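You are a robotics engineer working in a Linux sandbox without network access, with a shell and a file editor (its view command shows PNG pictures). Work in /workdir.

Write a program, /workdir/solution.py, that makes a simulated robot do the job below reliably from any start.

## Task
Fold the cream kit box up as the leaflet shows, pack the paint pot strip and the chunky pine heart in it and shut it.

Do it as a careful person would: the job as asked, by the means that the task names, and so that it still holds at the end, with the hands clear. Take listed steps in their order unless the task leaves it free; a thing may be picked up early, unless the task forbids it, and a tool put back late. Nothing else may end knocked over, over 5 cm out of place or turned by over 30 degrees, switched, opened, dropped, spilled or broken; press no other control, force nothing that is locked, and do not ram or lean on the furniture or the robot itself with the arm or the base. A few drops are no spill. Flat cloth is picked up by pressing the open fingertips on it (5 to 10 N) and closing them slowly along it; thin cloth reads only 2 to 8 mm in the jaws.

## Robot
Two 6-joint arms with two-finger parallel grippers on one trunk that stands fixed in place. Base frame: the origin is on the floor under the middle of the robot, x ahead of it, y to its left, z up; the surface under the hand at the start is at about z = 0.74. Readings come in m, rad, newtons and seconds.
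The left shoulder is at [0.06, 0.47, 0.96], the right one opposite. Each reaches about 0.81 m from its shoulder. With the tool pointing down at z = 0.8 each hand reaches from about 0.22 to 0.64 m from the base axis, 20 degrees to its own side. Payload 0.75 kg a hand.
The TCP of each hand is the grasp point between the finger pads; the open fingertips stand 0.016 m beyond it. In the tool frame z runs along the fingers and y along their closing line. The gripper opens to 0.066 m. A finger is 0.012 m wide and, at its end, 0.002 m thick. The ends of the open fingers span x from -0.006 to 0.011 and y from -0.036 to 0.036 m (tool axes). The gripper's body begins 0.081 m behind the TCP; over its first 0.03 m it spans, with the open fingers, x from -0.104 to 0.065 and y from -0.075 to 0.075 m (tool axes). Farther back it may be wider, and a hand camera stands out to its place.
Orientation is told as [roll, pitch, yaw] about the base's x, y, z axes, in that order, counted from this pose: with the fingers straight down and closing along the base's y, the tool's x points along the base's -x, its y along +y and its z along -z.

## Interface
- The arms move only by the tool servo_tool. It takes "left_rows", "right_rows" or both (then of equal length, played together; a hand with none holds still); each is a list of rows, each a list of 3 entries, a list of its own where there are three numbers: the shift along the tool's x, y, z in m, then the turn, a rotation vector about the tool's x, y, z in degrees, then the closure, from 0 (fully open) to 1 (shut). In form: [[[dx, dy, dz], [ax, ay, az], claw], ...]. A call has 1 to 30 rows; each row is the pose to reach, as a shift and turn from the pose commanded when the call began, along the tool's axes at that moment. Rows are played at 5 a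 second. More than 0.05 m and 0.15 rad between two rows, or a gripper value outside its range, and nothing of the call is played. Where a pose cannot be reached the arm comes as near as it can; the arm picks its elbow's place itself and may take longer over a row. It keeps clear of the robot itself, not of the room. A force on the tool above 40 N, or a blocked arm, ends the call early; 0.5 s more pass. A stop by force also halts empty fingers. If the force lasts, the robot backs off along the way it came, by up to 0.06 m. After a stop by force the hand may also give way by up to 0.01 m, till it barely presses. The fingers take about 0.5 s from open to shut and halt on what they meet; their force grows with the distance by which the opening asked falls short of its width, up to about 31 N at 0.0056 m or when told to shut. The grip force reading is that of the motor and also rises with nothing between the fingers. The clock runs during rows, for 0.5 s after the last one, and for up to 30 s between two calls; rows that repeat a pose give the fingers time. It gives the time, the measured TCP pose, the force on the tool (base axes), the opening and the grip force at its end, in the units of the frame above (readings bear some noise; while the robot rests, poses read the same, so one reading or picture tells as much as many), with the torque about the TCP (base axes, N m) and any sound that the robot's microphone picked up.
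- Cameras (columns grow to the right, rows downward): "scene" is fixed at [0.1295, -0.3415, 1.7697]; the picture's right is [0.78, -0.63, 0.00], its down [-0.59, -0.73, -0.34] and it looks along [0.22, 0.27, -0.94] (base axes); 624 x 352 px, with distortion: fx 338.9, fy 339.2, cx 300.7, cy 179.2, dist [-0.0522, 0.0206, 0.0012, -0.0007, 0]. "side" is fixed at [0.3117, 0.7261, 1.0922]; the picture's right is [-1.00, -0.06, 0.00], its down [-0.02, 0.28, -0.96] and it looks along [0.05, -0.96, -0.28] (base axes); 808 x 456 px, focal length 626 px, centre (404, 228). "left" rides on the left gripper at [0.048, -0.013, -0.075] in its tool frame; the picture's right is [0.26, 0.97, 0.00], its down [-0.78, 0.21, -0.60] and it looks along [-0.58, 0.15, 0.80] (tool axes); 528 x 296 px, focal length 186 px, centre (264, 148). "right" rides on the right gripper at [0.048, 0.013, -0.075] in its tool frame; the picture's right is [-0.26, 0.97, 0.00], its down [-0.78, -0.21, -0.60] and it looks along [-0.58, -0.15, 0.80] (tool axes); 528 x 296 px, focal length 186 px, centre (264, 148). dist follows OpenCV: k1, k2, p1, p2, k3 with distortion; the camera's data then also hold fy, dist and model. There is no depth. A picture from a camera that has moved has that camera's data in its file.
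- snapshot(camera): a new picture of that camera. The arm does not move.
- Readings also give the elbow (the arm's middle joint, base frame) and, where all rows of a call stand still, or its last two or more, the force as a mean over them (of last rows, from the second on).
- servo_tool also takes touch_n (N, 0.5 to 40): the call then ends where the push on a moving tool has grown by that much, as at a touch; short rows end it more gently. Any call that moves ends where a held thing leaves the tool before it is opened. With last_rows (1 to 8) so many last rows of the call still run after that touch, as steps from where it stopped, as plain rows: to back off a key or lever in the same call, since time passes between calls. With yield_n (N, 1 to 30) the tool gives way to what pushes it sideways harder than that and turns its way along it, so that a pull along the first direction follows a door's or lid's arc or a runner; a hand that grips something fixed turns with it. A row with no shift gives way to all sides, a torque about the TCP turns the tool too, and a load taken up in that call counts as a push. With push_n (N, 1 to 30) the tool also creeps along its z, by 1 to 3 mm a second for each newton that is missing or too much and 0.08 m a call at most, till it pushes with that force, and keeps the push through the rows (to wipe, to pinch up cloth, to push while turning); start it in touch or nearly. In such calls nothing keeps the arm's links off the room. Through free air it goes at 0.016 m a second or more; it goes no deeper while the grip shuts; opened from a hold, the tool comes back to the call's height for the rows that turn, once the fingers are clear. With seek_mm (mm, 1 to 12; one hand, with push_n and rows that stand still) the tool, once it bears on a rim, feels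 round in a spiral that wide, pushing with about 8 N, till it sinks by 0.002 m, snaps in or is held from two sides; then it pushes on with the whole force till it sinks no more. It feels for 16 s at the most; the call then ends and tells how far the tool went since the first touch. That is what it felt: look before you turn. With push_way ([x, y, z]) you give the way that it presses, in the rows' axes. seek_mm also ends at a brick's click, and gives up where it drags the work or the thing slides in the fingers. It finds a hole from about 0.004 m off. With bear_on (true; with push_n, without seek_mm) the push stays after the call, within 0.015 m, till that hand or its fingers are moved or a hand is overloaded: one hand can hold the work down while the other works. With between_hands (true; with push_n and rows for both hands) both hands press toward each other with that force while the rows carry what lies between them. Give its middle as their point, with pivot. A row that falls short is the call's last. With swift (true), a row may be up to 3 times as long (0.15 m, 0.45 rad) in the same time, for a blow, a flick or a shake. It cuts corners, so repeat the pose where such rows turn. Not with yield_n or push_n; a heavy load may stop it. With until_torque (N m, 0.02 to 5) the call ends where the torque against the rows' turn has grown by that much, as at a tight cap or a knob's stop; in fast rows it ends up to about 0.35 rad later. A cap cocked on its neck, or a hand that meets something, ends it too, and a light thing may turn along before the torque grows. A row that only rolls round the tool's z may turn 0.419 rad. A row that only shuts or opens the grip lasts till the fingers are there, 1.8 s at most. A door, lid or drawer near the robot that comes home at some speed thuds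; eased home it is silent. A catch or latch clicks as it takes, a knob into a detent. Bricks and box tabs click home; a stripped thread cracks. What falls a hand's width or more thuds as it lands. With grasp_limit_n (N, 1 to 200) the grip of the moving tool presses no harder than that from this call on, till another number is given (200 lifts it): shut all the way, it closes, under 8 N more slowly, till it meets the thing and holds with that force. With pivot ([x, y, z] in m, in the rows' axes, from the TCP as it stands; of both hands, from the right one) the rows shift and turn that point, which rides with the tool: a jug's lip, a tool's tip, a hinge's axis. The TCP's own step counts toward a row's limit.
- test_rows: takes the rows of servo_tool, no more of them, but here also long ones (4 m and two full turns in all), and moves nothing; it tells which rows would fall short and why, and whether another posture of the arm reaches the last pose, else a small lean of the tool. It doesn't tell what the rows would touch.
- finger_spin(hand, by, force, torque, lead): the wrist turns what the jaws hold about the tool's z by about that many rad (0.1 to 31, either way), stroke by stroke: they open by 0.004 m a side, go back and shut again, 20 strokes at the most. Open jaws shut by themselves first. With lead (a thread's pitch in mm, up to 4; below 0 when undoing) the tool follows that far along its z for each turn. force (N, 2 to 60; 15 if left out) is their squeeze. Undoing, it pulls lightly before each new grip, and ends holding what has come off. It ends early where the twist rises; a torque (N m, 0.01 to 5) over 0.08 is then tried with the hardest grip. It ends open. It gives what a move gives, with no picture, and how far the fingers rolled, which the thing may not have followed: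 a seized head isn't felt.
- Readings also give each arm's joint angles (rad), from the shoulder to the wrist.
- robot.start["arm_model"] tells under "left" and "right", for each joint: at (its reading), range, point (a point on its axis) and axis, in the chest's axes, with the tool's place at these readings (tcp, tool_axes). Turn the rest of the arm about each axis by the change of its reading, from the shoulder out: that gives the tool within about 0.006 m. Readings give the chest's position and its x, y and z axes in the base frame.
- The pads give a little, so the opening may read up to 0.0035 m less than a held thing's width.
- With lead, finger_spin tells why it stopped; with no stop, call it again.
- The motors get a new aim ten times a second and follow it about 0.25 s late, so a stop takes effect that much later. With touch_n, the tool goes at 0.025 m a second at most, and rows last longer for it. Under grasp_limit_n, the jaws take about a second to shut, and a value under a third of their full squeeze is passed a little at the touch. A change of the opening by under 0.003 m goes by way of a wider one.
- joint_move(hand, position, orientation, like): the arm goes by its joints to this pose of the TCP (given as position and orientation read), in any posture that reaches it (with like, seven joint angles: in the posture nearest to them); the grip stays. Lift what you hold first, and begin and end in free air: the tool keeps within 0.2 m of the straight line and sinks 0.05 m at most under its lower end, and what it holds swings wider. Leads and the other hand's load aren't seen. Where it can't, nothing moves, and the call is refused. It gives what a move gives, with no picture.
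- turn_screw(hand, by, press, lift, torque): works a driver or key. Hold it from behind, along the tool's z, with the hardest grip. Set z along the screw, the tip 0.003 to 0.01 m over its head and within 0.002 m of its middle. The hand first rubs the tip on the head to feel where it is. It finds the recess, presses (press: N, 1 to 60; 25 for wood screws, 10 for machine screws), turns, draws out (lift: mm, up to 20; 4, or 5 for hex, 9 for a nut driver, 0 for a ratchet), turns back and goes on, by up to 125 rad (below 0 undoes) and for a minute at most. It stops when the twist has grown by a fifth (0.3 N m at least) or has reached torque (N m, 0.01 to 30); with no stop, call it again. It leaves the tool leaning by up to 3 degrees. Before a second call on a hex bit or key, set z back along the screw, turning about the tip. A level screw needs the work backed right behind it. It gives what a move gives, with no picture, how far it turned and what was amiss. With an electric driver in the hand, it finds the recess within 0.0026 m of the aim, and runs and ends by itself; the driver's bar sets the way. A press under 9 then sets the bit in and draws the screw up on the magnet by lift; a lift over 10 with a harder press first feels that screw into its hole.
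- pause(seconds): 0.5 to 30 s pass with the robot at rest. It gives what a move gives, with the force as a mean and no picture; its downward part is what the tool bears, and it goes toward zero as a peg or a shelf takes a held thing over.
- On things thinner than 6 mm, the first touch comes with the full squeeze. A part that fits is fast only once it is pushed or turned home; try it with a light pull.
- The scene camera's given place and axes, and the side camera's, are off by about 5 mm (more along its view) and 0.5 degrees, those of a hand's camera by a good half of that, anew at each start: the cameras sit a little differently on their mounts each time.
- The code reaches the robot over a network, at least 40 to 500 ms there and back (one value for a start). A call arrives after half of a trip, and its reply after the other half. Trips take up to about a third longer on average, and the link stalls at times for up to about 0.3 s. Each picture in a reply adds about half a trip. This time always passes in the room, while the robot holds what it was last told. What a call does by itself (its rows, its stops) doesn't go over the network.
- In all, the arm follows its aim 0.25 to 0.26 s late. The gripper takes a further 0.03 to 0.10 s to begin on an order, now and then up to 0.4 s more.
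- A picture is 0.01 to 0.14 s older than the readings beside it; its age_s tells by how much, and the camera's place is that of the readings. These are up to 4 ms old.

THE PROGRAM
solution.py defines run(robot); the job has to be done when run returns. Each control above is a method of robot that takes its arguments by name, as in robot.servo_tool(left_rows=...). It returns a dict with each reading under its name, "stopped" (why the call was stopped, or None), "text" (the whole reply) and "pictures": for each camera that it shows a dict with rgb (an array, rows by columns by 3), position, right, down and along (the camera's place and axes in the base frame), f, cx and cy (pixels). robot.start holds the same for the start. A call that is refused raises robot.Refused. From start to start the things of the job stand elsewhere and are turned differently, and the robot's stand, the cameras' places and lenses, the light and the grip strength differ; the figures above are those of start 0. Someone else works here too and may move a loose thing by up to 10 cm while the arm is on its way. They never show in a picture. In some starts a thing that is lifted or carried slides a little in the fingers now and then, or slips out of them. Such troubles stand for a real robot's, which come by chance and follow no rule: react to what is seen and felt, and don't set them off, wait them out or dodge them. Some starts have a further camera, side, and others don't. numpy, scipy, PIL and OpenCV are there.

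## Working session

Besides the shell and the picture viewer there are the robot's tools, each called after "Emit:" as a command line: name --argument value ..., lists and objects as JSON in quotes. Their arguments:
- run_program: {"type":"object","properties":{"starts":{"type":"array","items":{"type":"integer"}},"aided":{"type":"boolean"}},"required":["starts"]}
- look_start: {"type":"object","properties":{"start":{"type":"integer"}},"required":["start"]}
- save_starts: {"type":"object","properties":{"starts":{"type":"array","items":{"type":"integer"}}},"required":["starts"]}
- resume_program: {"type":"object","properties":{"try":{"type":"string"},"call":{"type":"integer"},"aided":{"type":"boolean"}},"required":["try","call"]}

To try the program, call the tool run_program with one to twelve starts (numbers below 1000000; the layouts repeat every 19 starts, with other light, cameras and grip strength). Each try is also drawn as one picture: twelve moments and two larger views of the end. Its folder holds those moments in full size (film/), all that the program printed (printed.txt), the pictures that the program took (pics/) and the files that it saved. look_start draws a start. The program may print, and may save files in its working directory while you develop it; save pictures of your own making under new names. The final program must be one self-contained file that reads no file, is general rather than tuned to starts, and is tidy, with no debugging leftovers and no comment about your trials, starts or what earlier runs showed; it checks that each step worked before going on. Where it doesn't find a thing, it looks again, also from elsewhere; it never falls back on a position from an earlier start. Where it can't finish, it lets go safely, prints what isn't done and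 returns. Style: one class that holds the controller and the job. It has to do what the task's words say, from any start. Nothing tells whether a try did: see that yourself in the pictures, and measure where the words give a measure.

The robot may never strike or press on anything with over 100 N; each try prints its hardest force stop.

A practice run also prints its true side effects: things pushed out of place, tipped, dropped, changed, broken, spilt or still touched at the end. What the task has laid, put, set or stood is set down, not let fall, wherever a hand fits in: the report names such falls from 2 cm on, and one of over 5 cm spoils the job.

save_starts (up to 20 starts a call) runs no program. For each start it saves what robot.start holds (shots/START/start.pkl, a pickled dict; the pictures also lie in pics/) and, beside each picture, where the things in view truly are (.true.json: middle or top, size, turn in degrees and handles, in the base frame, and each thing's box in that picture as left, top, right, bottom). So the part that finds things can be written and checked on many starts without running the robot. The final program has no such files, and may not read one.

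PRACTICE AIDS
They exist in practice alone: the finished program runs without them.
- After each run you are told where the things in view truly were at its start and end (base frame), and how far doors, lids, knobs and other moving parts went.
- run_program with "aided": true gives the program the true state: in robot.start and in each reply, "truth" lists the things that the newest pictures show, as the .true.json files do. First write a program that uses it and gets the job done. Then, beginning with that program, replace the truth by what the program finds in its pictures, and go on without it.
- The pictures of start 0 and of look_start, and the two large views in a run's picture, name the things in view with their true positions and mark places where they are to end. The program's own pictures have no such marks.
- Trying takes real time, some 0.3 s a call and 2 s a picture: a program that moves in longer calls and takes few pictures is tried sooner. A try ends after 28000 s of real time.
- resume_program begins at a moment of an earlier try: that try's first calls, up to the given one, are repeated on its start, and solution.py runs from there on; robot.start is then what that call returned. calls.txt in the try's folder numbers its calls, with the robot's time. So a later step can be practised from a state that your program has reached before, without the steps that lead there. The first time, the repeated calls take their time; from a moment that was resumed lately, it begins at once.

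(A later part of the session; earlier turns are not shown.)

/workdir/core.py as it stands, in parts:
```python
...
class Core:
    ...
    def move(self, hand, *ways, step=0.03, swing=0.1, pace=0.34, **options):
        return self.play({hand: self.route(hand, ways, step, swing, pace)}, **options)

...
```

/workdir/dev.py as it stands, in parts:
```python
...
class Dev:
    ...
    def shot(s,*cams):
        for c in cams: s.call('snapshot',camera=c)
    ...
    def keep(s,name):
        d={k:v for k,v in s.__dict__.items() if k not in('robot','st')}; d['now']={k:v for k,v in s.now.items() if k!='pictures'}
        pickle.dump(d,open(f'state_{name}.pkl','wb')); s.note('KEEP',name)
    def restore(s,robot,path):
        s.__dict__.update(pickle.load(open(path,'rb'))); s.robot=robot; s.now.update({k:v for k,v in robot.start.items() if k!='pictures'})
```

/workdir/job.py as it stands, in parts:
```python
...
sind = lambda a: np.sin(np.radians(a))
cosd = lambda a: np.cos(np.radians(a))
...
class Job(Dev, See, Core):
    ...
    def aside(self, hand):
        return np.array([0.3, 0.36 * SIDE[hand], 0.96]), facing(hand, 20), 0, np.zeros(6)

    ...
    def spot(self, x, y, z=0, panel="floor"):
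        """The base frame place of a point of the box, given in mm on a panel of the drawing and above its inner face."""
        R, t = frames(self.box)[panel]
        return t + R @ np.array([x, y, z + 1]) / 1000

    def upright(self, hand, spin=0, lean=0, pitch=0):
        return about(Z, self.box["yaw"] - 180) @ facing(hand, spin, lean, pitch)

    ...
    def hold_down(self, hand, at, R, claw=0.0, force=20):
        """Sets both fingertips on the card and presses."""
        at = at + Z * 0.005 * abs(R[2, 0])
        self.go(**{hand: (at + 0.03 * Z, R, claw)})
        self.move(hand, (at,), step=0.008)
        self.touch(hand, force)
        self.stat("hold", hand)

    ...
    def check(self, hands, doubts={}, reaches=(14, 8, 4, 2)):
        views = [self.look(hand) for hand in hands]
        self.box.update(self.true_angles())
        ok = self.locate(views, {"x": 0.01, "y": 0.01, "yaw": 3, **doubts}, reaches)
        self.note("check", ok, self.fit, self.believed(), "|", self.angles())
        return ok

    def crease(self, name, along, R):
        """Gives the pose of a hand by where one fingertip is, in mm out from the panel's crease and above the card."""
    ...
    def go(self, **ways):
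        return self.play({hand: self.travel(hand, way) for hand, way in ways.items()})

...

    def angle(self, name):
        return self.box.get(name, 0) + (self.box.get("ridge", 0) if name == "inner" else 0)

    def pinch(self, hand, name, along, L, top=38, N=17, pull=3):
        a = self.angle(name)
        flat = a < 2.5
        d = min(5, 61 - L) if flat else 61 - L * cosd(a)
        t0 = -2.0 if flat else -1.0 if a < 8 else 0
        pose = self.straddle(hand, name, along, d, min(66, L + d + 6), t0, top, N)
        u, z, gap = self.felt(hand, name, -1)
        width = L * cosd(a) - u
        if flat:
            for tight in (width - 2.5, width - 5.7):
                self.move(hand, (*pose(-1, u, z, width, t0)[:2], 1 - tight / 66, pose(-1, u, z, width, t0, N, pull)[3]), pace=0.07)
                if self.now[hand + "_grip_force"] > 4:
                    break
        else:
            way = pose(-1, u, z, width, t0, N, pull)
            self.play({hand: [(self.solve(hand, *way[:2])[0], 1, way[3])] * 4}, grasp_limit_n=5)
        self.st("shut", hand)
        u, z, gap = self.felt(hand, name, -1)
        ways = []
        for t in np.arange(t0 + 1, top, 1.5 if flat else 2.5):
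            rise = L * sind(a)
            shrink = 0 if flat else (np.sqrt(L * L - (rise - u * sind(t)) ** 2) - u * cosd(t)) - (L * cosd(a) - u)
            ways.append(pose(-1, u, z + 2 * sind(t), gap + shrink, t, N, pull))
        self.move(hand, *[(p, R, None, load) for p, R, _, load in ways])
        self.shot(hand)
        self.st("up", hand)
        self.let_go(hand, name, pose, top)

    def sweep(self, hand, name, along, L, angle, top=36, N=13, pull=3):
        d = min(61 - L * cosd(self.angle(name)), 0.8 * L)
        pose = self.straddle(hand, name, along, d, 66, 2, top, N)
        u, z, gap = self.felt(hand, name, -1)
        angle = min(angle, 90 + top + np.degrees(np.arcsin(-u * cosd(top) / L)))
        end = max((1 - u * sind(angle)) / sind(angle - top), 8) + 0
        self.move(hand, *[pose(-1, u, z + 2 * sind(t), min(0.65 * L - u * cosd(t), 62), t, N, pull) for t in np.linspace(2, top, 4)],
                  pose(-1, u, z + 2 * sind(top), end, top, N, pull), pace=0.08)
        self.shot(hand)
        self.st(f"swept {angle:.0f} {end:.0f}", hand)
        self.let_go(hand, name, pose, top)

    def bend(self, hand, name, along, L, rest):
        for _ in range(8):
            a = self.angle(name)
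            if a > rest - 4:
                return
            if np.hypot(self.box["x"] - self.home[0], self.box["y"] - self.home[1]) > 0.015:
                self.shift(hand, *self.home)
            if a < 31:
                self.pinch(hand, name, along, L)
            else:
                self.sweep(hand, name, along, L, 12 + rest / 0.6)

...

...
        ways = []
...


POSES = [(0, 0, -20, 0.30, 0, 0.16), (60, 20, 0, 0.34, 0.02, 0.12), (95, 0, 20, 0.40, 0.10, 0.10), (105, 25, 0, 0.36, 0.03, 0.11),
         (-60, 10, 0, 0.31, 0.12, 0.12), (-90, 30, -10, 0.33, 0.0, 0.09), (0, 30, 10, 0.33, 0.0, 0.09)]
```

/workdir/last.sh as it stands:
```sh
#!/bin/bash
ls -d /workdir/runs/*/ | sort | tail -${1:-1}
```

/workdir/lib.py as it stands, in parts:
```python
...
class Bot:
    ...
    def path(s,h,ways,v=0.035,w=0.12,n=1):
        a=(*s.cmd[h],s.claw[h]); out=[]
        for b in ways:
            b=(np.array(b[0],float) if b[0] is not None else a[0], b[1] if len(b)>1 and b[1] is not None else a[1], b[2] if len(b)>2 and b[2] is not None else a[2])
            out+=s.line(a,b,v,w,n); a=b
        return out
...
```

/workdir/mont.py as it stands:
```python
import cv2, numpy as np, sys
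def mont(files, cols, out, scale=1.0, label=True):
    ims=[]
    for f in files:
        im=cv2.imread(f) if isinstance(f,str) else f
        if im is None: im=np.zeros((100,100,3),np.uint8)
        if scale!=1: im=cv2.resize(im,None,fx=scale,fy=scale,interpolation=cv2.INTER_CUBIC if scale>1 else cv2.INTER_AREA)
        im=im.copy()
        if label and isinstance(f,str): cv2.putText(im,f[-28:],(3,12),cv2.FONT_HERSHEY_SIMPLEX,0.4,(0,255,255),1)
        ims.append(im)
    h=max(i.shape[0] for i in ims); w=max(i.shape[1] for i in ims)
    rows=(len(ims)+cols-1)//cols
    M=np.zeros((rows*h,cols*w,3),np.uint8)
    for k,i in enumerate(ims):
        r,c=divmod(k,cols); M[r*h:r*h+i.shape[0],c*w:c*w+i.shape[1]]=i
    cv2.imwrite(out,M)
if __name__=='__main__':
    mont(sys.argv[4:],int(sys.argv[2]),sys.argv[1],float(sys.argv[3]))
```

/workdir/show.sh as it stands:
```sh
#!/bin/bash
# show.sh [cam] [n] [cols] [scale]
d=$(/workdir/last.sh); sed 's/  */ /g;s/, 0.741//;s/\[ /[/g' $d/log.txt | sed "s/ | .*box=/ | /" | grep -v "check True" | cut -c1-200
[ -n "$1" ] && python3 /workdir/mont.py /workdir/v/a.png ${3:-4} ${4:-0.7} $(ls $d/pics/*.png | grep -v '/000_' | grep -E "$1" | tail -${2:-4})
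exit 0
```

Emit:
resume_program --try "runs/039_start10" --call 210 --aided true

```text
start 10: the program crashed; ended at 508 s after 57 calls; force stops 0; side effects: none; picture: runs/040_start10/film.png
truly, at the start (base frame, m): cream kit box middle [0.382, -0.011, 0.741], turned -172.0 degrees; paint pot strip middle [0.355, 0.302, 0.752], turned -99.0 degrees; cream kit box inside top [0.382, -0.012, 0.742], turned -172.0 degrees; chunky pine heart middle [0.459, 0.251, 0.75], turned 147.0 degrees; cream kit box right side middle [0.28, -0.025, 0.741], turned to -0.0 degrees (shut 90.0, open 0.0); cream kit box back wall middle [0.396, -0.117, 0.741], turned to -0.0 degrees (shut 90.0, open 0.0); cream kit box right back ear middle [0.295, -0.13, 0.741], turned to 0.0 degrees (shut 90.0, open 0.0); cream kit box front wall middle [0.367, 0.095, 0.741], turned to -0.0 degrees (shut 90.0, open 0.0); cream kit box inner wall middle [0.359, 0.152, 0.741], turned to -0.0 degrees (shut 90.0, open 0.0); cream kit box right front ear middle [0.266, 0.081, 0.741], turned to -0.0 degrees (shut 90.0, open 0.0); cream kit box left side middle [0.484, 0.003, 0.741], turned to -0.0 degrees (shut 90.0, open 0.0); cream kit box wall top middle [0.363, 0.124, 0.741], turned to -0.0 degrees (shut 90.0, open 0.0); cream kit box left back ear middle [0.498, -0.102, 0.741], turned to 0.0 degrees (shut 90.0, open 0.0); cream kit box left front ear middle [0.469, 0.109, 0.741], turned to -0.0 degrees (shut 90.0, open 0.0); cream kit box lid middle [0.41, -0.218, 0.741], turned to 0.0 degrees (shut 90.0, open 0.0); blue sock middle [0.549, 0.345, 0.744], its own corners (two of the hem, then the upper outer ends) [[0.408, 0.382, 0.745], [0.541, 0.279, 0.745], [0.701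, 0.352, 0.746], [0.674, 0.402, 0.747]], the middle of its top edge [0.521, 0.35, 0.741], 100% lying open
truly, at the end (base frame, m): cream kit box middle [0.37, -0.073, 0.741], turned 180.0 degrees; paint pot strip middle [0.355, 0.302, 0.752], turned -99.0 degrees; cream kit box inside top [0.37, -0.075, 0.743], turned 180.0 degrees; chunky pine heart middle [0.459, 0.251, 0.75], turned 147.0 degrees; cream kit box inner wall middle [0.371, 0.079, 0.765], turned to 55.7 degrees (shut 90.0, open 0.0); cream kit box left front ear middle [0.432, 0.009, 0.777], turned to 80.3 degrees (shut 90.0, open 0.0); cream kit box wall top middle [0.371, 0.063, 0.742], turned to 3.1 degrees (shut 90.0, open 0.0); cream kit box front wall middle [0.37, 0.034, 0.742], turned to 0.6 degrees (shut 90.0, open 0.0); cream kit box right front ear middle [0.31, 0.009, 0.777], turned to 80.8 degrees (shut 90.0, open 0.0); cream kit box lid flap middle [0.368, -0.381, 0.741], turned to 0.0 degrees (shut 90.0, open 0.0); cream kit box right lid wing middle [0.276, -0.286, 0.741], turned to 0.2 degrees (shut 90.0, open 0.0); cream kit box left side middle [0.457, -0.074, 0.765], turned to 64.3 degrees (shut 90.0, open 0.0); cream kit box lid middle [0.368, -0.283, 0.741], turned to 0.0 degrees (shut 90.0, open 0.0); cream kit box left lid wing middle [0.461, -0.287, 0.741], turned to 0.2 degrees (shut 90.0, open 0.0); cream kit box right side middle [0.283, -0.073, 0.765], turned to 65.7 degrees (shut 90.0, open 0.0); blue sock middle [0.549, 0.345, 0.744], its own corners (two of the hem, then the upper outer ends) [[0.408, 0.382, 0.745], [0.541, 0.279, 0.745], [0.701, 0.352, 0.746], [0.674, 0.402, 0.747]], the middle of its top edge [0.521, 0.35, 0.741], 100% lying open
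truly, parts that move: cream kit box right side turns from 90 (shut) to 0 (open) degrees: -0 at the start, -0 to 73.7 on the way, 65.7 at the end; cream kit box back wall turns from 90 (shut) to 0 (open) degrees: -0 at the start, -0.3 to 0.1 on the way, -0 at the end; cream kit box right back ear turns from 90 (shut) to 0 (open) degrees: 0 at the start, -0.2 to 159.8 on the way, 83.1 at the end; cream kit box front wall turns from 90 (shut) to 0 (open) degrees: -0 at the start, -0.2 to 0.6 on the way, 0.6 at the end; cream kit box inner wall turns from 90 (shut) to 0 (open) degrees: -0 at the start, -0.1 to 103.9 on the way, 55.7 at the end; cream kit box right front ear turns from 90 (shut) to 0 (open) degrees: -0 at the start, -0 to 155.3 on the way, 80.8 at the end; cream kit box left side turns from 90 (shut) to 0 (open) degrees: -0 at the start, -0 to 70.9 on the way, 64.3 at the end; cream kit box wall top turns from 90 (shut) to 0 (open) degrees: -0 at the start, -0 to 14.3 on the way, 3.1 at the end
Traceback (most recent call last):
  File "solution.py", line 7, in run
    j.bend('left','ridge',0,58,85)
    ~~~~~~^^^^^^^^^^^^^^^^^^^^^^^^
  File "/workdir/job.py", line 246, in bend
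    self.sweep(hand, name, along, L, (24 if name == 'ridge' else 12) + rest / 0.6)
    ~~~~~~~~~~^^^^^^^^^^^^^^^^^^^^^^^^^^^^^^^^^^^^^^^^^^^^^^^^^^^^^^^^^^^^^^^^^^^^
  File "/workdir/job.py", line 234, in sweep
    self.let_go(hand, name, pose, top)
    ~~~~~~~~~~~^^^^^^^^^^^^^^^^^^^^^^^
  File "/workdir/job.py", line 185, in let_go
    assert self.check([hand])
           ~~~~~~~~~~^^^^^^^^
AssertionError
```

```bash
cd /workdir; ./show.sh 'left|right|scene' 8 4 0.7 | sed 's/Rs=.*Lb=[0-9]*//'
```

```text
[214 405] ridge 1 d=3 0 down in [-0.8 -0.3] out [64.7 -2.4] tilt -1.8 F [0. 30.] 65.5 0.1  ridge=1 box=377,-21,179
[215 407] shut in [-0.7 -0.4] out [57.6 -2.5] tilt -2.0 F [8. 28.] 58.4 6.8  ridge=1 box=377,-21,179
[217 413] up in [0.8 0.6] out [44.2 32.7] tilt 36.4 F [6. 23.] 54.0 0.1  ridge=1 inner=3 box=377,-20,179
[219 417] left  ridge=1 inner=3 box=377,-20,179
[222 422] ridge 1 d=3 0 down in [-2.6 -0.3] out [63.3 -1.5] tilt -1.1 F [2. 29.] 65.9 0.1  ridge=2 inner=3 box=378,-20,179
[223 424] shut in [-2.5 -0.3] out [56.5 -1.6] tilt -1.3 F [10. 27.] 59.0 7.0  ridge=2 inner=3 box=378,-20,179
[225 429] up in [-2.1 0.8] out [42.5 34.8] tilt 37.3 F [6. 21.] 56.0 5.0  ridge=14 inner=35 box=378,-20,179
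[227 433] left  ridge=2 inner=12 box=378,-20,179
[230 438] ridge 2 d=5 0 down in [-2.2 -0.2] out [63.3 0.1] tilt 0.2 F [1. 25.] 65.5 0.0  ridge=2 inner=12 box=378,-20,179
[231 440] shut in [-2.2 -0.3] out [55.1 -0.4] tilt -0.1 F [8. 27.] 57.3 5.2  ridge=2 inner=13 box=378,-20,179
[233 444] up in [-1.8 0.6] out [41.4 32.1] tilt 36.2 F [5. 20.] 53.5 5.2  ridge=12 inner=46 box=378,-20,179
[235 448] left  ridge=3 inner=19 box=378,-17,179
[238 453] ridge 3 d=7 0 down in [-4.9 -0.4] out [61.1 -0.2] tilt 0.2 F [0. 27.] 66.0 0.0  ridge=3 inner=19 box=378,-17,179
[239 455] shut in [-4.7 -0.3] out [52.2 -0.4] tilt -0.1 F [9. 26.] 56.9 3.3  ridge=3 inner=20 box=378,-18,179
[241 459] up in [-3.9 0.9] out [37.1 30.2] tilt 35.6 F [3. 20.] 50.4 5.0  ridge=10 inner=57 box=378,-18,179
[243 463] left  ridge=3 inner=25 box=378,-15,179
[246 468] ridge 3 d=9 0 down in [-8.1 -0.3] out [57.3 -0.1] tilt 0.2 F [0. 28.] 65.4 0.0  ridge=3 inner=25 box=378,-15,179
[247 470] shut in [-8.4 -0.2] out [49.3 -0.5] tilt -0.2 F [10. 26.] 57.7 4.7  ridge=3 inner=26 box=378,-15,179
[249 474] up in [3.9 1.2] out [15.8 9.8] tilt 36.1 F [-1. 9.] 14.7 0.2  ridge=12 inner=104 box=374,-9,180
[251 480] left  ridge=2 inner=56 box=381,-13,179
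[255 487] hold l tip [1.4 -31. 1.6] lag [1.4 -1. -0.1] F [1. -2. 18.] op 65.0 0.0  ridge=2 inner=56 box=381,-14,179
[257 489] dragged l tip [12. -23.5 1.7] lag [-14.2 -10. -0. ] F [0. -6. 9.] op 65.5 0.1  ridge=2 inner=55 box=373,-21,180
[260 492] check False (22, 82, 0.22) 378.0,-25.0,180.0  ridge=2 inner=55 Rf=81 | 372,-21,180
[260 492] shifted 378.0,-25.0,180.0  ridge=2 inner=55 Rf=81 (22, 82, 0.22)
[263 497] ridge 2 d=25 0 down in [-24.2 -0.3] out [41.6 2. ] tilt 2.1 F [-1. 21.] 65.8 0.1  ridge=2 inner=55 box=372,-21,180
[263 497] short left [0.382 0.104 0.757] 0.0068 [57. 69. 35. -21. 108. 57.]
[265 502] swept 146 18 in [-42. 47.] out [-26.7 56.1] tilt 30.9 F [2. -0.] 17.8 0.2  ridge=4 inner=64 box=369,-72,180
[265 502] short left [0.387 0.077 0.797] 0.0698 [58. 69. 20. -22. 117. 55.]
[267 508] check False (41, 49, 0.25) 383.3,-23.7,180.5  ridge=3 inner=56 Rf=81 | 370,-73,180
```

View /workdir/v/a.png

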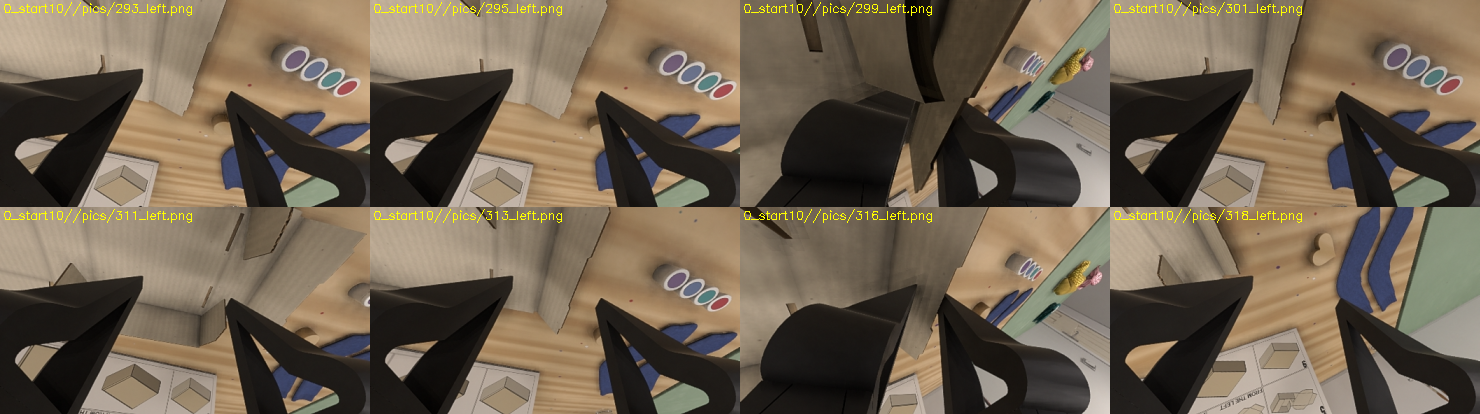

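```bash
cd /workdir
python3 - <<'E'
s=open('job.py').read()
a=s.index("    def angle(self"); b=s.index("    def pinch(self")
s=s[:a]+'''    def angle(self, name):
        return self.box.get(name, 0) + (self.box.get("ridge", 0) if name == "inner" else 0)

'''+s[b:]
s=s.replace('''(2 if name == "ridge" else 0)''','0').replace("(24 if name == 'ridge' else 12)","12")
s=s.replace('''

POSES =''','''
    def roll_front(self):
        """The leading finger curls the front wall up and over; the other one catches it, and both fold the inner wall down."""
        self.hold_down("right", self.spot(0, 40), self.upright("right", 90, 25), claw=0.6, force=12)
        pose = self.crease("front", 0, self.upright("left"))
        edge = 58.3 + 52.1 * cosd(self.angle("inner"))
        self.go(left=pose(-1, edge + 14, 25, 0, -38))
        ways = [pose(-1, u, z, gap, -lean) for u, z, gap, lean in
                ((edge + 12, 5, 0, 38), (edge - 2, 5, 0, 38), (edge - 10, 15, 0, 40), (85, 28, 0, 45), (66, 55, 20, 50), (40, 75, 45, 50),
                 (10, 82, 45, 50), (-12, 76, 45, 50), (-28, 61, 45, 50))]
        for k in (2, 4, 7, 9):
            self.move("left", *ways[[0, 2, 4, 7][[2, 4, 7, 9].index(k)]:k], step=0.008, pace=0.1)
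            self.shot("left", "scene")
            self.st("curl", "left")
        ways = []
        for beta in (15, 35, 55, 70, 90):
            u, z = 7.5 + 27 * cosd(beta) + 1.5, 53 - 27 * sind(beta) - 26
            ways.append(pose(1, 1.5, 26, np.hypot(u, z), -np.degrees(np.arctan2(z, u))))
        for part in (ways[:2], ways[2:4], ways[4:]):
            self.move("left", *part, pace=0.1)
            self.shot("left", "scene")
            self.st("clamp", "left")
        self.move("left", pose(1, 12, 26, 34), pose(1, 12, 90, 34))
        self.shot("left", "scene")
        self.st("free", "left")


POSES =''')
open('job.py','w').write(s)
E
cat > solution.py <<'E'
import sys; sys.path.insert(0,'/workdir')
from job import *
def run(robot):
    j=Job.__new__(Job); j.restore(robot,'/workdir/runs/039_start10/state_ears.pkl')
    j.home=(0.378,-0.025)
    j.go(right=j.aside('right'))
    j.bend('left','inner',0,52.1,20)
    j.keep('roll')
    j.roll_front()
    j.keep('tray')
E
```

```text
(no output)
```

Emit:
resume_program --try "runs/039_start10" --call 210 --aided true

```text
start 10: the program ran to its end; ended at 467 s after 46 calls; force stops 0; side effects: kit box is still touched; kit box inner is still touched; kit box left back ear is still touched; picture: runs/041_start10/film.png
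truly, at the start (base frame, m): cream kit box middle [0.382, -0.011, 0.741], turned -172.0 degrees; paint pot strip middle [0.355, 0.302, 0.752], turned -99.0 degrees; cream kit box inside top [0.382, -0.012, 0.742], turned -172.0 degrees; chunky pine heart middle [0.459, 0.251, 0.75], turned 147.0 degrees; cream kit box right side middle [0.28, -0.025, 0.741], turned to -0.0 degrees (shut 90.0, open 0.0); cream kit box back wall middle [0.396, -0.117, 0.741], turned to -0.0 degrees (shut 90.0, open 0.0); cream kit box right back ear middle [0.295, -0.13, 0.741], turned to 0.0 degrees (shut 90.0, open 0.0); cream kit box front wall middle [0.367, 0.095, 0.741], turned to -0.0 degrees (shut 90.0, open 0.0); cream kit box inner wall middle [0.359, 0.152, 0.741], turned to -0.0 degrees (shut 90.0, open 0.0); cream kit box right front ear middle [0.266, 0.081, 0.741], turned to -0.0 degrees (shut 90.0, open 0.0); cream kit box left side middle [0.484, 0.003, 0.741], turned to -0.0 degrees (shut 90.0, open 0.0); cream kit box wall top middle [0.363, 0.124, 0.741], turned to -0.0 degrees (shut 90.0, open 0.0); cream kit box left back ear middle [0.498, -0.102, 0.741], turned to 0.0 degrees (shut 90.0, open 0.0); cream kit box left front ear middle [0.469, 0.109, 0.741], turned to -0.0 degrees (shut 90.0, open 0.0); cream kit box lid middle [0.41, -0.218, 0.741], turned to 0.0 degrees (shut 90.0, open 0.0); blue sock middle [0.549, 0.345, 0.744], its own corners (two of the hem, then the upper outer ends) [[0.408, 0.382, 0.745], [0.541, 0.279, 0.745], [0.701, 0.352, 0.746], [0.674, 0.402, 0.747]], the middle of its top edge [0.521, 0.35, 0.741], 100% lying open
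truly, at the end (base frame, m): cream kit box middle [0.38, -0.021, 0.741], turned 180.0 degrees; paint pot strip middle [0.355, 0.302, 0.752], turned -99.0 degrees; cream kit box inside top [0.38, -0.023, 0.742], turned 180.0 degrees; chunky pine heart middle [0.459, 0.251, 0.75], turned 147.0 degrees; cream kit box inner wall middle [0.381, 0.041, 0.82], turned to 35.1 degrees (shut 90.0, open 0.0); cream kit box wall top middle [0.381, 0.058, 0.797], turned to 3.0 degrees (shut 90.0, open 0.0); cream kit box back wall middle [0.38, -0.128, 0.741], turned to 0.3 degrees (shut 90.0, open 0.0); cream kit box left back ear middle [0.442, -0.113, 0.774], turned to 61.7 degrees (shut 90.0, open 0.0); cream kit box right back ear middle [0.321, -0.103, 0.776], turned to 81.9 degrees (shut 90.0, open 0.0); cream kit box front wall middle [0.381, 0.059, 0.768], turned to 91.3 degrees (shut 90.0, open 0.0); cream kit box left front ear middle [0.439, 0.053, 0.776], turned to 96.0 degrees (shut 90.0, open 0.0); cream kit box left side middle [0.466, -0.022, 0.766], turned to 69.5 degrees (shut 90.0, open 0.0); cream kit box right front ear middle [0.323, 0.054, 0.776], turned to 95.9 degrees (shut 90.0, open 0.0); cream kit box right side middle [0.295, -0.021, 0.766], turned to 69.7 degrees (shut 90.0, open 0.0); cream kit box lid middle [0.38, -0.231, 0.741], turned to -0.4 degrees (shut 90.0, open 0.0); cream kit box right lid wing middle [0.287, -0.234, 0.741], turned to 0.2 degrees (shut 90.0, open 0.0)
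truly, parts that move: cream kit box right side turns from 90 (shut) to 0 (open) degrees: -0 at the start, -0 to 72.6 on the way, 69.7 at the end; cream kit box back wall turns from 90 (shut) to 0 (open) degrees: -0 at the start, -0.2 to 0.3 on the way, 0.3 at the end; cream kit box right back ear turns from 90 (shut) to 0 (open) degrees: 0 at the start, 0 to 83.9 on the way, 81.9 at the end; cream kit box front wall turns from 90 (shut) to 0 (open) degrees: -0 at the start, -0.2 to 107.7 on the way, 91.3 at the end; cream kit box inner wall turns from 90 (shut) to 0 (open) degrees: -0 at the start, -0 to 58 on the way, 35.1 at the end; cream kit box right front ear turns from 90 (shut) to 0 (open) degrees: -0 at the start, -0 to 140.6 on the way, 95.9 at the end; cream kit box left side turns from 90 (shut) to 0 (open) degrees: -0 at the start, -0 to 72.8 on the way, 69.5 at the end; cream kit box wall top turns from 90 (shut) to 0 (open) degrees: -0 at the start, -0 to 14.6 on the way, 3 at the end
```

```bash
cd /workdir; ./show.sh 'left' 8 4 0.7 | sed 's/[RL]b=[0-9]*//g'
```

```text
[214 405] inner -0 d=5 0 down in [-3.5 -0.4] out [59.2 -2.4] tilt -1.8 F [1. 30.] 62.7 0.1 Rs=66 Ls=64 Rf=82 Lf=81   ridge=1 box=377,-21,179
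[215 407] shut in [-3.7 -0.4] out [51.8 -2.4] tilt -2.0 F [9. 26.] 55.5 6.9 Rs=66 Ls=64 Rf=82 Lf=81   ridge=1 box=377,-21,179
[217 413] up in [-3.7 0.7] out [39.1 32.5] tilt 36.6 F [9. 24.] 53.3 0.1 Rs=66 Ls=69 Rf=81 Lf=84   ridge=15 inner=28 box=380,-23,180
[219 417] left Rs=66 Ls=70 Rf=81 Lf=82   inner=8 box=382,-23,181
[222 422] inner 8 d=10 0 down in [-9.2 -0.2] out [56. -0.3] tilt -0.1 F [1. 31.] 65.2 0.1 Rs=66 Ls=70 Rf=81 Lf=82   ridge=1 inner=8 box=382,-24,181
[223 424] shut in [-9.1 -0.3] out [50.1 -0.3] tilt 0.0 F [10. 27.] 59.2 7.1 Rs=66 Ls=70 Rf=81 Lf=82   ridge=2 inner=9 box=382,-24,181
[225 428] up in [-8.7 0.7] out [36.1 33.4] tilt 36.1 F [9. 23.] 55.5 2.4 Rs=66 Ls=72 Rf=81 Lf=82   ridge=11 inner=41 box=382,-24,181
[227 433] left Rs=66 Ls=72 Rf=81 Lf=82   ridge=1 inner=17 box=383,-23,181
[227 433] KEEP roll
[231 440] hold r tip [-0.9 39. 4.3] lag [-0.9 -1. -0.1] F [-4. -3. 19.] op 26.5 0.1 Rs=69 Ls=72 Rf=81 Lf=82   ridge=1 inner=17 box=380,-20,181
[235 445] curl in [108.3 1.8] out [108.3 1.8] tilt -37.6 F [3. 3.] 0.0 25.2 Rs=69 Ls=72 Rf=81 Lf=82   inner=16 box=380,-20,181
[238 448] curl in [90.9 27. ] out [90.9 27. ] tilt -44.8 F [3. -1.] 0.0 24.9 Rs=69 Ls=72 Rf=81 Lf=82   front=2 ridge=10 inner=38 box=380,-21,180
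[241 452] curl in [12. 80.8] out [40.8 46.4] tilt -50.0 F [4. 2.] 44.8 0.3 Rs=69 Ls=72 Rf=81 Lf=82   front=67 ridge=11 inner=38 box=380,-21,180
[244 455] curl in [-31.1 67.5] out [-2.3 32.3] tilt -50.7 F [5. 9.] 45.4 2.2 Rs=70 Ls=72 Rf=119 Lf=122   front=100 ridge=11 inner=44 box=380,-21,180
[247 458] clamp in [-40.3 59.9] out [-8.9 46.9] tilt -22.6 F [9. 20.] 34.0 1.3 Rs=72 Ls=73 Rf=138 Lf=139   front=107 ridge=14 inner=47 box=380,-21,180
[250 461] clamp in [-37.4 58.5] out [-18.3 55.5] tilt -9.0 F [0. 21.] 19.3 3.0 Rs=73 Ls=73 Rf=141 Lf=141   front=108 ridge=12 inner=51 box=380,-21,180
[253 463] clamp in [-31.9 57.9] out [-20.6 57. ] tilt -4.5 F [-5. 21.] 11.3 5.3 Rs=73 Ls=73 Rf=138 Lf=138   front=104 ridge=13 inner=58 box=380,-21,180
[256 466] free in [-21.1 87.1] out [12.9 87.2] tilt 0.1 F [0. -3.] 34.0 0.0 Rs=70 Ls=70 Rf=96 Lf=96   front=91 ridge=3 inner=35 box=380,-21,180
[256 466] KEEP tray
```

View /workdir/v/a.png

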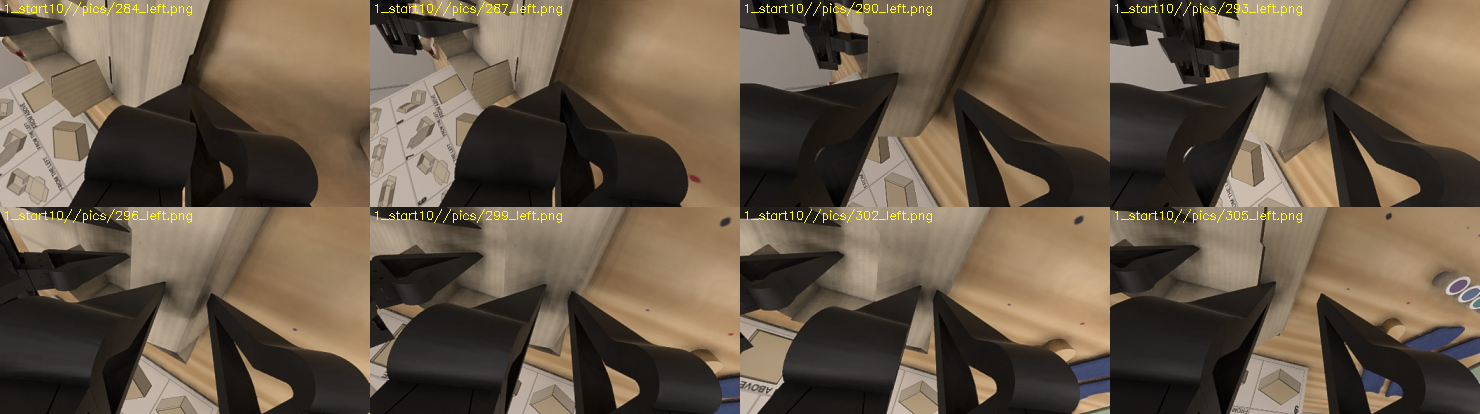

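```bash
cd /workdir
python3 - <<'E'
s=open('job.py').read()
s=s.replace('''self.sweep(hand, name, along, L, 12 + rest / 0.6)''','''self.sweep(hand, name, along, L, 12 + rest / 0.6, top)''').replace("def bend(self, hand, name, along, L, rest):","def bend(self, hand, name, along, L, rest, top=36):")
s=s.replace("angle = min(angle, 90 + top + np.degrees(np.arcsin(-u * cosd(top) / L)))","angle = min(angle, 90 + top + np.degrees(np.arcsin(min(-u * cosd(top) / L, 1))))")
s=s.replace("d = min(61 - L * cosd(self.angle(name)), 0.8 * L)","d = min(61 - L * cosd(self.angle(name)), 0.92 * L)")
open('job.py','w').write(s)
E
cat > solution.py <<'E'
import sys; sys.path.insert(0,'/workdir')
from job import *
def run(robot):
    j=Job.__new__(Job); j.restore(robot,'/workdir/runs/041_start10/state_roll.pkl')
    j.home=(0.385,-0.025)
    j.shift=lambda *a:None
    j.bend('left','inner',0,52.1,90,22)
    j.keep('hem')
E
```

```text
(no output)
```

Emit:
resume_program --try "runs/041_start10" --call 227 --aided true

```text
start 10: the program crashed; ended at 520 s after 44 calls; force stops 0; side effects: none; picture: runs/042_start10/film.png
truly, at the start (base frame, m): cream kit box middle [0.382, -0.011, 0.741], turned -172.0 degrees; paint pot strip middle [0.355, 0.302, 0.752], turned -99.0 degrees; cream kit box inside top [0.382, -0.012, 0.742], turned -172.0 degrees; chunky pine heart middle [0.459, 0.251, 0.75], turned 147.0 degrees; cream kit box right side middle [0.28, -0.025, 0.741], turned to -0.0 degrees (shut 90.0, open 0.0); cream kit box back wall middle [0.396, -0.117, 0.741], turned to -0.0 degrees (shut 90.0, open 0.0); cream kit box right back ear middle [0.295, -0.13, 0.741], turned to 0.0 degrees (shut 90.0, open 0.0); cream kit box front wall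 middle [0.367, 0.095, 0.741], turned to -0.0 degrees (shut 90.0, open 0.0); cream kit box inner wall middle [0.359, 0.152, 0.741], turned to -0.0 degrees (shut 90.0, open 0.0); cream kit box right front ear middle [0.266, 0.081, 0.741], turned to -0.0 degrees (shut 90.0, open 0.0); cream kit box left side middle [0.484, 0.003, 0.741], turned to -0.0 degrees (shut 90.0, open 0.0); cream kit box wall top middle [0.363, 0.124, 0.741], turned to -0.0 degrees (shut 90.0, open 0.0); cream kit box left back ear middle [0.498, -0.102, 0.741], turned to 0.0 degrees (shut 90.0, open 0.0); cream kit box left front ear middle [0.469, 0.109, 0.741], turned to -0.0 degrees (shut 90.0, open 0.0); cream kit box lid middle [0.41, -0.218, 0.741], turned to 0.0 degrees (shut 90.0, open 0.0); blue sock middle [0.549, 0.345, 0.744], its own corners (two of the hem, then the upper outer ends) [[0.408, 0.382, 0.745], [0.541, 0.279, 0.745], [0.701, 0.352, 0.746], [0.674, 0.402, 0.747]], the middle of its top edge [0.521, 0.35, 0.741], 100% lying open
truly, at the end (base frame, m): cream kit box middle [0.391, -0.018, 0.741], turned -178.0 degrees; paint pot strip middle [0.355, 0.302, 0.752], turned -99.0 degrees; cream kit box inside top [0.391, -0.019, 0.743], turned -178.0 degrees; chunky pine heart middle [0.459, 0.251, 0.75], turned 147.0 degrees; cream kit box inner wall middle [0.386, 0.122, 0.767], turned to 87.0 degrees (shut 90.0, open 0.0); cream kit box wall top middle [0.386, 0.118, 0.741], turned to 1.4 degrees (shut 90.0, open 0.0); cream kit box front wall middle [0.387, 0.089, 0.741], turned to 0.0 degrees (shut 90.0, open 0.0); cream kit box left front ear middle [0.444, 0.067, 0.775], turned to 81.0 degrees (shut 90.0, open 0.0); cream kit box right front ear middle [0.327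, 0.062, 0.777], turned to 80.9 degrees (shut 90.0, open 0.0); cream kit box left side middle [0.475, -0.015, 0.766], turned to 72.3 degrees (shut 90.0, open 0.0); cream kit box right side middle [0.304, -0.021, 0.765], turned to 65.7 degrees (shut 90.0, open 0.0); cream kit box left back ear middle [0.451, -0.097, 0.775], turned to 83.5 degrees (shut 90.0, open 0.0); cream kit box right back ear middle [0.333, -0.101, 0.777], turned to 83.3 degrees (shut 90.0, open 0.0); cream kit box back wall middle [0.395, -0.125, 0.741], turned to -0.1 degrees (shut 90.0, open 0.0); cream kit box lid flap middle [0.403, -0.325, 0.741], turned to 0.0 degrees (shut 90.0, open 0.0); cream kit box right lid wing middle [0.307, -0.234, 0.741], turned to 0.2 degrees (shut 90.0, open 0.0)
truly, parts that move: cream kit box right side turns from 90 (shut) to 0 (open) degrees: -0 at the start, -0 to 65.7 on the way, 65.7 at the end; cream kit box back wall turns from 90 (shut) to 0 (open) degrees: -0 at the start, -0.3 to -0 on the way, -0.1 at the end; cream kit box right back ear turns from 90 (shut) to 0 (open) degrees: 0 at the start, 0 to 83.9 on the way, 83.3 at the end; cream kit box front wall turns from 90 (shut) to 0 (open) degrees: -0 at the start, -0.2 to 0.1 on the way, 0 at the end; cream kit box inner wall turns from 90 (shut) to 0 (open) degrees: -0 at the start, -0 to 152.9 on the way, 87 at the end; cream kit box right front ear turns from 90 (shut) to 0 (open) degrees: -0 at the start, -0 to 81.5 on the way, 80.9 at the end; cream kit box left side turns from 90 (shut) to 0 (open) degrees: -0 at the start, -0 to 74.8 on the way, 72.3 at the end; cream kit box wall top turns from 90 (shut) to 0 (open) degrees: -0 at the start, -0 to 14.6 on the way, 1.4 at the end
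Traceback (most recent call last):
  File "solution.py", line 7, in run
    j.bend('left','inner',0,52.1,90,22)
    ~~~~~~^^^^^^^^^^^^^^^^^^^^^^^^^^^^^
  File "/workdir/job.py", line 241, in bend
    self.sweep(hand, name, along, L, 12 + rest / 0.6, top)
    ~~~~~~~~~~^^^^^^^^^^^^^^^^^^^^^^^^^^^^^^^^^^^^^^^^^^^^
  File "/workdir/job.py", line 229, in sweep
    self.let_go(hand, name, pose, top)
    ~~~~~~~~~~~^^^^^^^^^^^^^^^^^^^^^^^
  File "/workdir/job.py", line 185, in let_go
    assert self.check([hand])
           ~~~~~~~~~~^^^^^^^^
AssertionError
```

```bash
cd /workdir; ./show.sh 'left' 8 4 0.7 | sed 's/[RL]b=[0-9]*//g'
```

```text
[230 438] inner 17 d=11 0 down in [-9.2 -0.2] out [55.9 0.1] tilt 0.2 F [2. 26.] 65.1 0.2 Rs=66 Ls=72 Rf=81 Lf=82   ridge=1 inner=17 box=383,-23,181
[231 439] shut in [-9.2 -0.6] out [47.8 -0.6] tilt 0.0 F [11. 25.] 57.0 5.8 Rs=66 Ls=72 Rf=81 Lf=82   ridge=1 inner=17 box=383,-23,181
[233 443] up in [-8.7 0.8] out [32.4 31.1] tilt 36.3 F [10. 22.] 51.1 4.4 Rs=66 Ls=75 Rf=81 Lf=83   ridge=6 inner=55 box=384,-24,182
[235 448] left Rs=66 Ls=72 Rf=81 Lf=82   ridge=1 inner=25 box=387,-22,182
[238 453] inner 25 d=14 0 down in [-12.6 -0.3] out [52.9 -0.3] tilt 0.0 F [1. 25.] 65.5 0.1 Rs=66 Ls=72 Rf=81 Lf=82   ridge=1 inner=25 box=387,-22,182
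[239 454] shut in [-12.9 -0.5] out [44.7 -0.6] tilt -0.1 F [8. 24.] 57.6 5.3 Rs=66 Ls=72 Rf=81 Lf=82   ridge=1 inner=26 box=387,-22,182
[241 459] up in [-9.4 0.9] out [17.7 20.5] tilt 35.8 F [-1. 16.] 33.4 0.1 Rs=66 Ls=72 Rf=81 Lf=81   ridge=9 inner=88 box=386,-21,182
[241 459] short left [0.389 0.119 0.754] 0.0101 [55. 69. 36. -22. 109. 57.]
[243 464] left Rs=66 Ls=72 Rf=81 Lf=81   ridge=1 inner=45 box=388,-23,182
[246 469] inner 45 d=25 0 down in [-22.5 -0.2] out [42.6 2.2] tilt 2.1 F [1. 22.] 65.1 0.0 Rs=66 Ls=72 Rf=81 Lf=81   ridge=1 inner=45 box=388,-23,182
[248 473] swept 136 18 in [-19.5 -0.1] out [-2.6 6.9] tilt 22.5 F [10. 21.] 18.3 1.6 Rs=66 Ls=72 Rf=81 Lf=81   ridge=10 inner=118 box=388,-21,182
[250 478] left Rs=66 Ls=72 Rf=81 Lf=81   ridge=1 inner=61 box=389,-20,182
[253 483] inner 61 d=37 0 down in [-36.6 -0.2] out [28.9 2.1] tilt 2.0 F [1. 24.] 65.6 0.0 Rs=66 Ls=72 Rf=81 Lf=81   ridge=1 inner=61 box=389,-21,182
[255 487] swept 153 23 in [-34.2 0.1] out [-13.3 8.9] tilt 22.8 F [11. 20.] 22.6 0.0 Rs=66 Ls=72 Rf=81 Lf=81   ridge=9 inner=143 box=389,-19,182
[257 492] left Rs=66 Ls=72 Rf=81 Lf=81   ridge=1 inner=75 box=390,-20,182
[260 497] inner 75 d=48 0 down in [-47.8 -0.1] out [17.8 2. ] tilt 1.9 F [-2. 22.] 65.6 0.1 Rs=66 Ls=72 Rf=81 Lf=81   ridge=1 inner=75 box=390,-20,182
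[262 501] swept 162 25 in [-45.9 0. ] out [-24.1 8.9] tilt 22.3 F [0. 19.] 23.5 0.1 Rs=66 Ls=72 Rf=81 Lf=81   ridge=9 inner=153 box=390,-19,182
[264 506] left Rs=66 Ls=72 Rf=81 Lf=81   ridge=2 inner=84 box=391,-19,182
[267 511] inner 84 d=48 0 down in [-46.3 -0.4] out [19.2 2.1] tilt 2.2 F [-0. 20.] 65.5 0.2 Rs=66 Ls=72 Rf=81 Lf=81   ridge=1 inner=84 box=391,-19,182
[269 515] swept 162 24 in [-44.2 0.1] out [-22.6 9. ] tilt 22.3 F [9. 20.] 23.4 0.1 Rs=66 Ls=72 Rf=81 Lf=81   ridge=8 inner=153 box=391,-18,182
[271 520] check False (17, 52, 0.63) 400.4,-21.7,182.6 Rs=66 Ls=72 Lf=81   ridge=1 inner=87 Rf=81 | 391,-18,182
```

```bash
cd /workdir
python3 - <<'E'
s=open('job.py').read()
a=s.index("    def roll_front(self"); b=s.index("\n\nPOSES")
s=s[:a]+'''    def raise_front(self):
        """Lifts the front wall by the inner wall, which stands up from its end."""
        pose = self.crease("front", 0, self.upright("left"))
        self.go(left=pose(0, 60, 35, 40))
        self.move("left", pose(0, 58.3, 35, 0), pace=0.15)
        self.st("gripped", "left")
        ways = []
        for a in np.linspace(0, 66, 9)[1:]:
            tilt = 0.25 * a
            ways.append(pose(0, 58.3 * cosd(a) - 36 * sind(tilt), 58.3 * sind(a) + 36 * cosd(tilt) - 1, 0, tilt))
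        self.move("left", *ways)
        self.shot("left")
        self.st("raised", "left")
        self.move("left", pose(0, 30, 88, 50, 10), pose(0, 35, 105, 66), pace=0.15)
        self.shot("left")
        self.st("raised", "left")

    def roll_front(self):
        """One pad scoops the front wall upright; then the other finger folds the inner wall down against it."""
        pose = self.crease("front", 0, self.upright("left"))
        self.move("left", pose(-1, 50, 110, 66, -45), pose(1, 38 + 50, 5 + 50, 66, -45), pose(1, 38, 5, 66, -45), step=0.02)
        self.shot("left")
        self.st("under", "left")
        self.move("left", *[pose(1, 38 * cosd(a) + 1.5, 38 * sind(a), 66, -45) for a in np.linspace(15, 90, 8)])
        self.shot("left")
        self.st("upright", "left")
        ways = []
        for beta in (-15, 10, 35, 55, 70, 90):
            u, z = 7.5 + 32 * cosd(beta) + 1.5, 57 - 32 * sind(beta) - 26
            ways.append(pose(1, 1.5, 26, np.hypot(u, z), -np.degrees(np.arctan2(z, u))))
        for part in (ways[:2], ways[2:4], ways[4:5], ways[5:]):
            self.move("left", *part, pace=0.1)
            self.shot("left")
            self.st("clamp", "left")
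        self.keep("clamped")
        self.move("left", pose(1, 12, 26, 34), pose(1, 12, 90, 34))
        self.shot("left", "scene")
        self.st("free", "left")
'''+s[b:]
open('job.py','w').write(s)
E
cat > solution.py <<'E'
import sys; sys.path.insert(0,'/workdir')
from job import *
def run(robot):
    j=Job.__new__(Job); j.restore(robot,'/workdir/runs/041_start10/state_roll.pkl')
    j.home=(0.385,-0.025)
    j.shift=lambda *a:None
    j.bend('left','inner',0,52.1,84,22)
    j.hold_down("right", j.spot(0, 50), j.upright("right", 0, 22), claw=0.6, force=12)
    j.check(['left'])
    j.keep('hem')
    j.raise_front()
    j.keep('raised')
    j.roll_front()
E
```

```text
(no output)
```

Emit:
resume_program --try "runs/041_start10" --call 227 --aided true

```text
start 10: the program crashed; ended at 527 s after 49 calls; force stops 0; side effects: kit box is still touched; picture: runs/043_start10/film.png
truly, at the start (base frame, m): cream kit box middle [0.382, -0.011, 0.741], turned -172.0 degrees; paint pot strip middle [0.355, 0.302, 0.752], turned -99.0 degrees; cream kit box inside top [0.382, -0.012, 0.742], turned -172.0 degrees; chunky pine heart middle [0.459, 0.251, 0.75], turned 147.0 degrees; cream kit box right side middle [0.28, -0.025, 0.741], turned to -0.0 degrees (shut 90.0, open 0.0); cream kit box back wall middle [0.396, -0.117, 0.741], turned to -0.0 degrees (shut 90.0, open 0.0); cream kit box right back ear middle [0.295, -0.13, 0.741], turned to 0.0 degrees (shut 90.0, open 0.0); cream kit box front wall middle [0.367, 0.095, 0.741], turned to -0.0 degrees (shut 90.0, open 0.0); cream kit box inner wall middle [0.359, 0.152, 0.741], turned to -0.0 degrees (shut 90.0, open 0.0); cream kit box right front ear middle [0.266, 0.081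, 0.741], turned to -0.0 degrees (shut 90.0, open 0.0); cream kit box left side middle [0.484, 0.003, 0.741], turned to -0.0 degrees (shut 90.0, open 0.0); cream kit box wall top middle [0.363, 0.124, 0.741], turned to -0.0 degrees (shut 90.0, open 0.0); cream kit box left back ear middle [0.498, -0.102, 0.741], turned to 0.0 degrees (shut 90.0, open 0.0); cream kit box left front ear middle [0.469, 0.109, 0.741], turned to -0.0 degrees (shut 90.0, open 0.0); cream kit box lid middle [0.41, -0.218, 0.741], turned to 0.0 degrees (shut 90.0, open 0.0); blue sock middle [0.549, 0.345, 0.744], its own corners (two of the hem, then the upper outer ends) [[0.408, 0.382, 0.745], [0.541, 0.279, 0.745], [0.701, 0.352, 0.746], [0.674, 0.402, 0.747]], the middle of its top edge [0.521, 0.35, 0.741], 100% lying open
truly, at the end (base frame, m): cream kit box middle [0.395, -0.012, 0.741], turned -178.0 degrees; paint pot strip middle [0.355, 0.302, 0.752], turned -99.0 degrees; cream kit box inside top [0.395, -0.014, 0.742], turned -178.0 degrees; chunky pine heart middle [0.459, 0.251, 0.75], turned 147.0 degrees; cream kit box back wall middle [0.399, -0.119, 0.741], turned to 0.3 degrees (shut 90.0, open 0.0); cream kit box left back ear middle [0.455, -0.091, 0.775], turned to 83.5 degrees (shut 90.0, open 0.0); cream kit box inner wall middle [0.389, 0.13, 0.767], turned to 81.2 degrees (shut 90.0, open 0.0); cream kit box right back ear middle [0.337, -0.095, 0.777], turned to 83.3 degrees (shut 90.0, open 0.0); cream kit box wall top middle [0.39, 0.124, 0.742], turned to 1.3 degrees (shut 90.0, open 0.0); cream kit box front wall middle [0.391, 0.095, 0.741], turned to 0.2 degrees (shut 90.0, open 0.0); cream kit box left front ear middle [0.448, 0.072, 0.775], turned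 to 80.7 degrees (shut 90.0, open 0.0); cream kit box right front ear middle [0.331, 0.068, 0.777], turned to 80.8 degrees (shut 90.0, open 0.0); cream kit box left side middle [0.479, -0.009, 0.766], turned to 71.9 degrees (shut 90.0, open 0.0); cream kit box right side middle [0.308, -0.015, 0.765], turned to 65.7 degrees (shut 90.0, open 0.0); cream kit box lid middle [0.402, -0.222, 0.741], turned to -0.2 degrees (shut 90.0, open 0.0); cream kit box left lid wing middle [0.495, -0.222, 0.741], turned to 0.1 degrees (shut 90.0, open 0.0)
truly, parts that move: cream kit box right side turns from 90 (shut) to 0 (open) degrees: -0 at the start, -0 to 65.7 on the way, 65.7 at the end; cream kit box back wall turns from 90 (shut) to 0 (open) degrees: -0 at the start, -0.2 to 0.3 on the way, 0.3 at the end; cream kit box right back ear turns from 90 (shut) to 0 (open) degrees: 0 at the start, 0 to 83.8 on the way, 83.3 at the end; cream kit box front wall turns from 90 (shut) to 0 (open) degrees: -0 at the start, -0.1 to 0.2 on the way, 0.2 at the end; cream kit box inner wall turns from 90 (shut) to 0 (open) degrees: -0 at the start, -0 to 143.1 on the way, 81.2 at the end; cream kit box right front ear turns from 90 (shut) to 0 (open) degrees: -0 at the start, -0 to 81.3 on the way, 80.8 at the end; cream kit box left side turns from 90 (shut) to 0 (open) degrees: -0 at the start, -0 to 74.7 on the way, 71.9 at the end; cream kit box wall top turns from 90 (shut) to 0 (open) degrees: -0 at the start, -0 to 10.2 on the way, 1.3 at the end
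Traceback (most recent call last):
  File "solution.py", line 10, in run
    j.keep('hem')
    ~~~~~~^^^^^^^
  File "/workdir/dev.py", line 40, in keep
    pickle.dump(d,open(f'state_{name}.pkl','wb')); s.note('KEEP',name)
    ~~~~~~~~~~~^^^^^^^^^^^^^^^^^^^^^^^^^^^^^^^^^^
AttributeError: Can't get local object 'run.<locals>.<lambda>'
```

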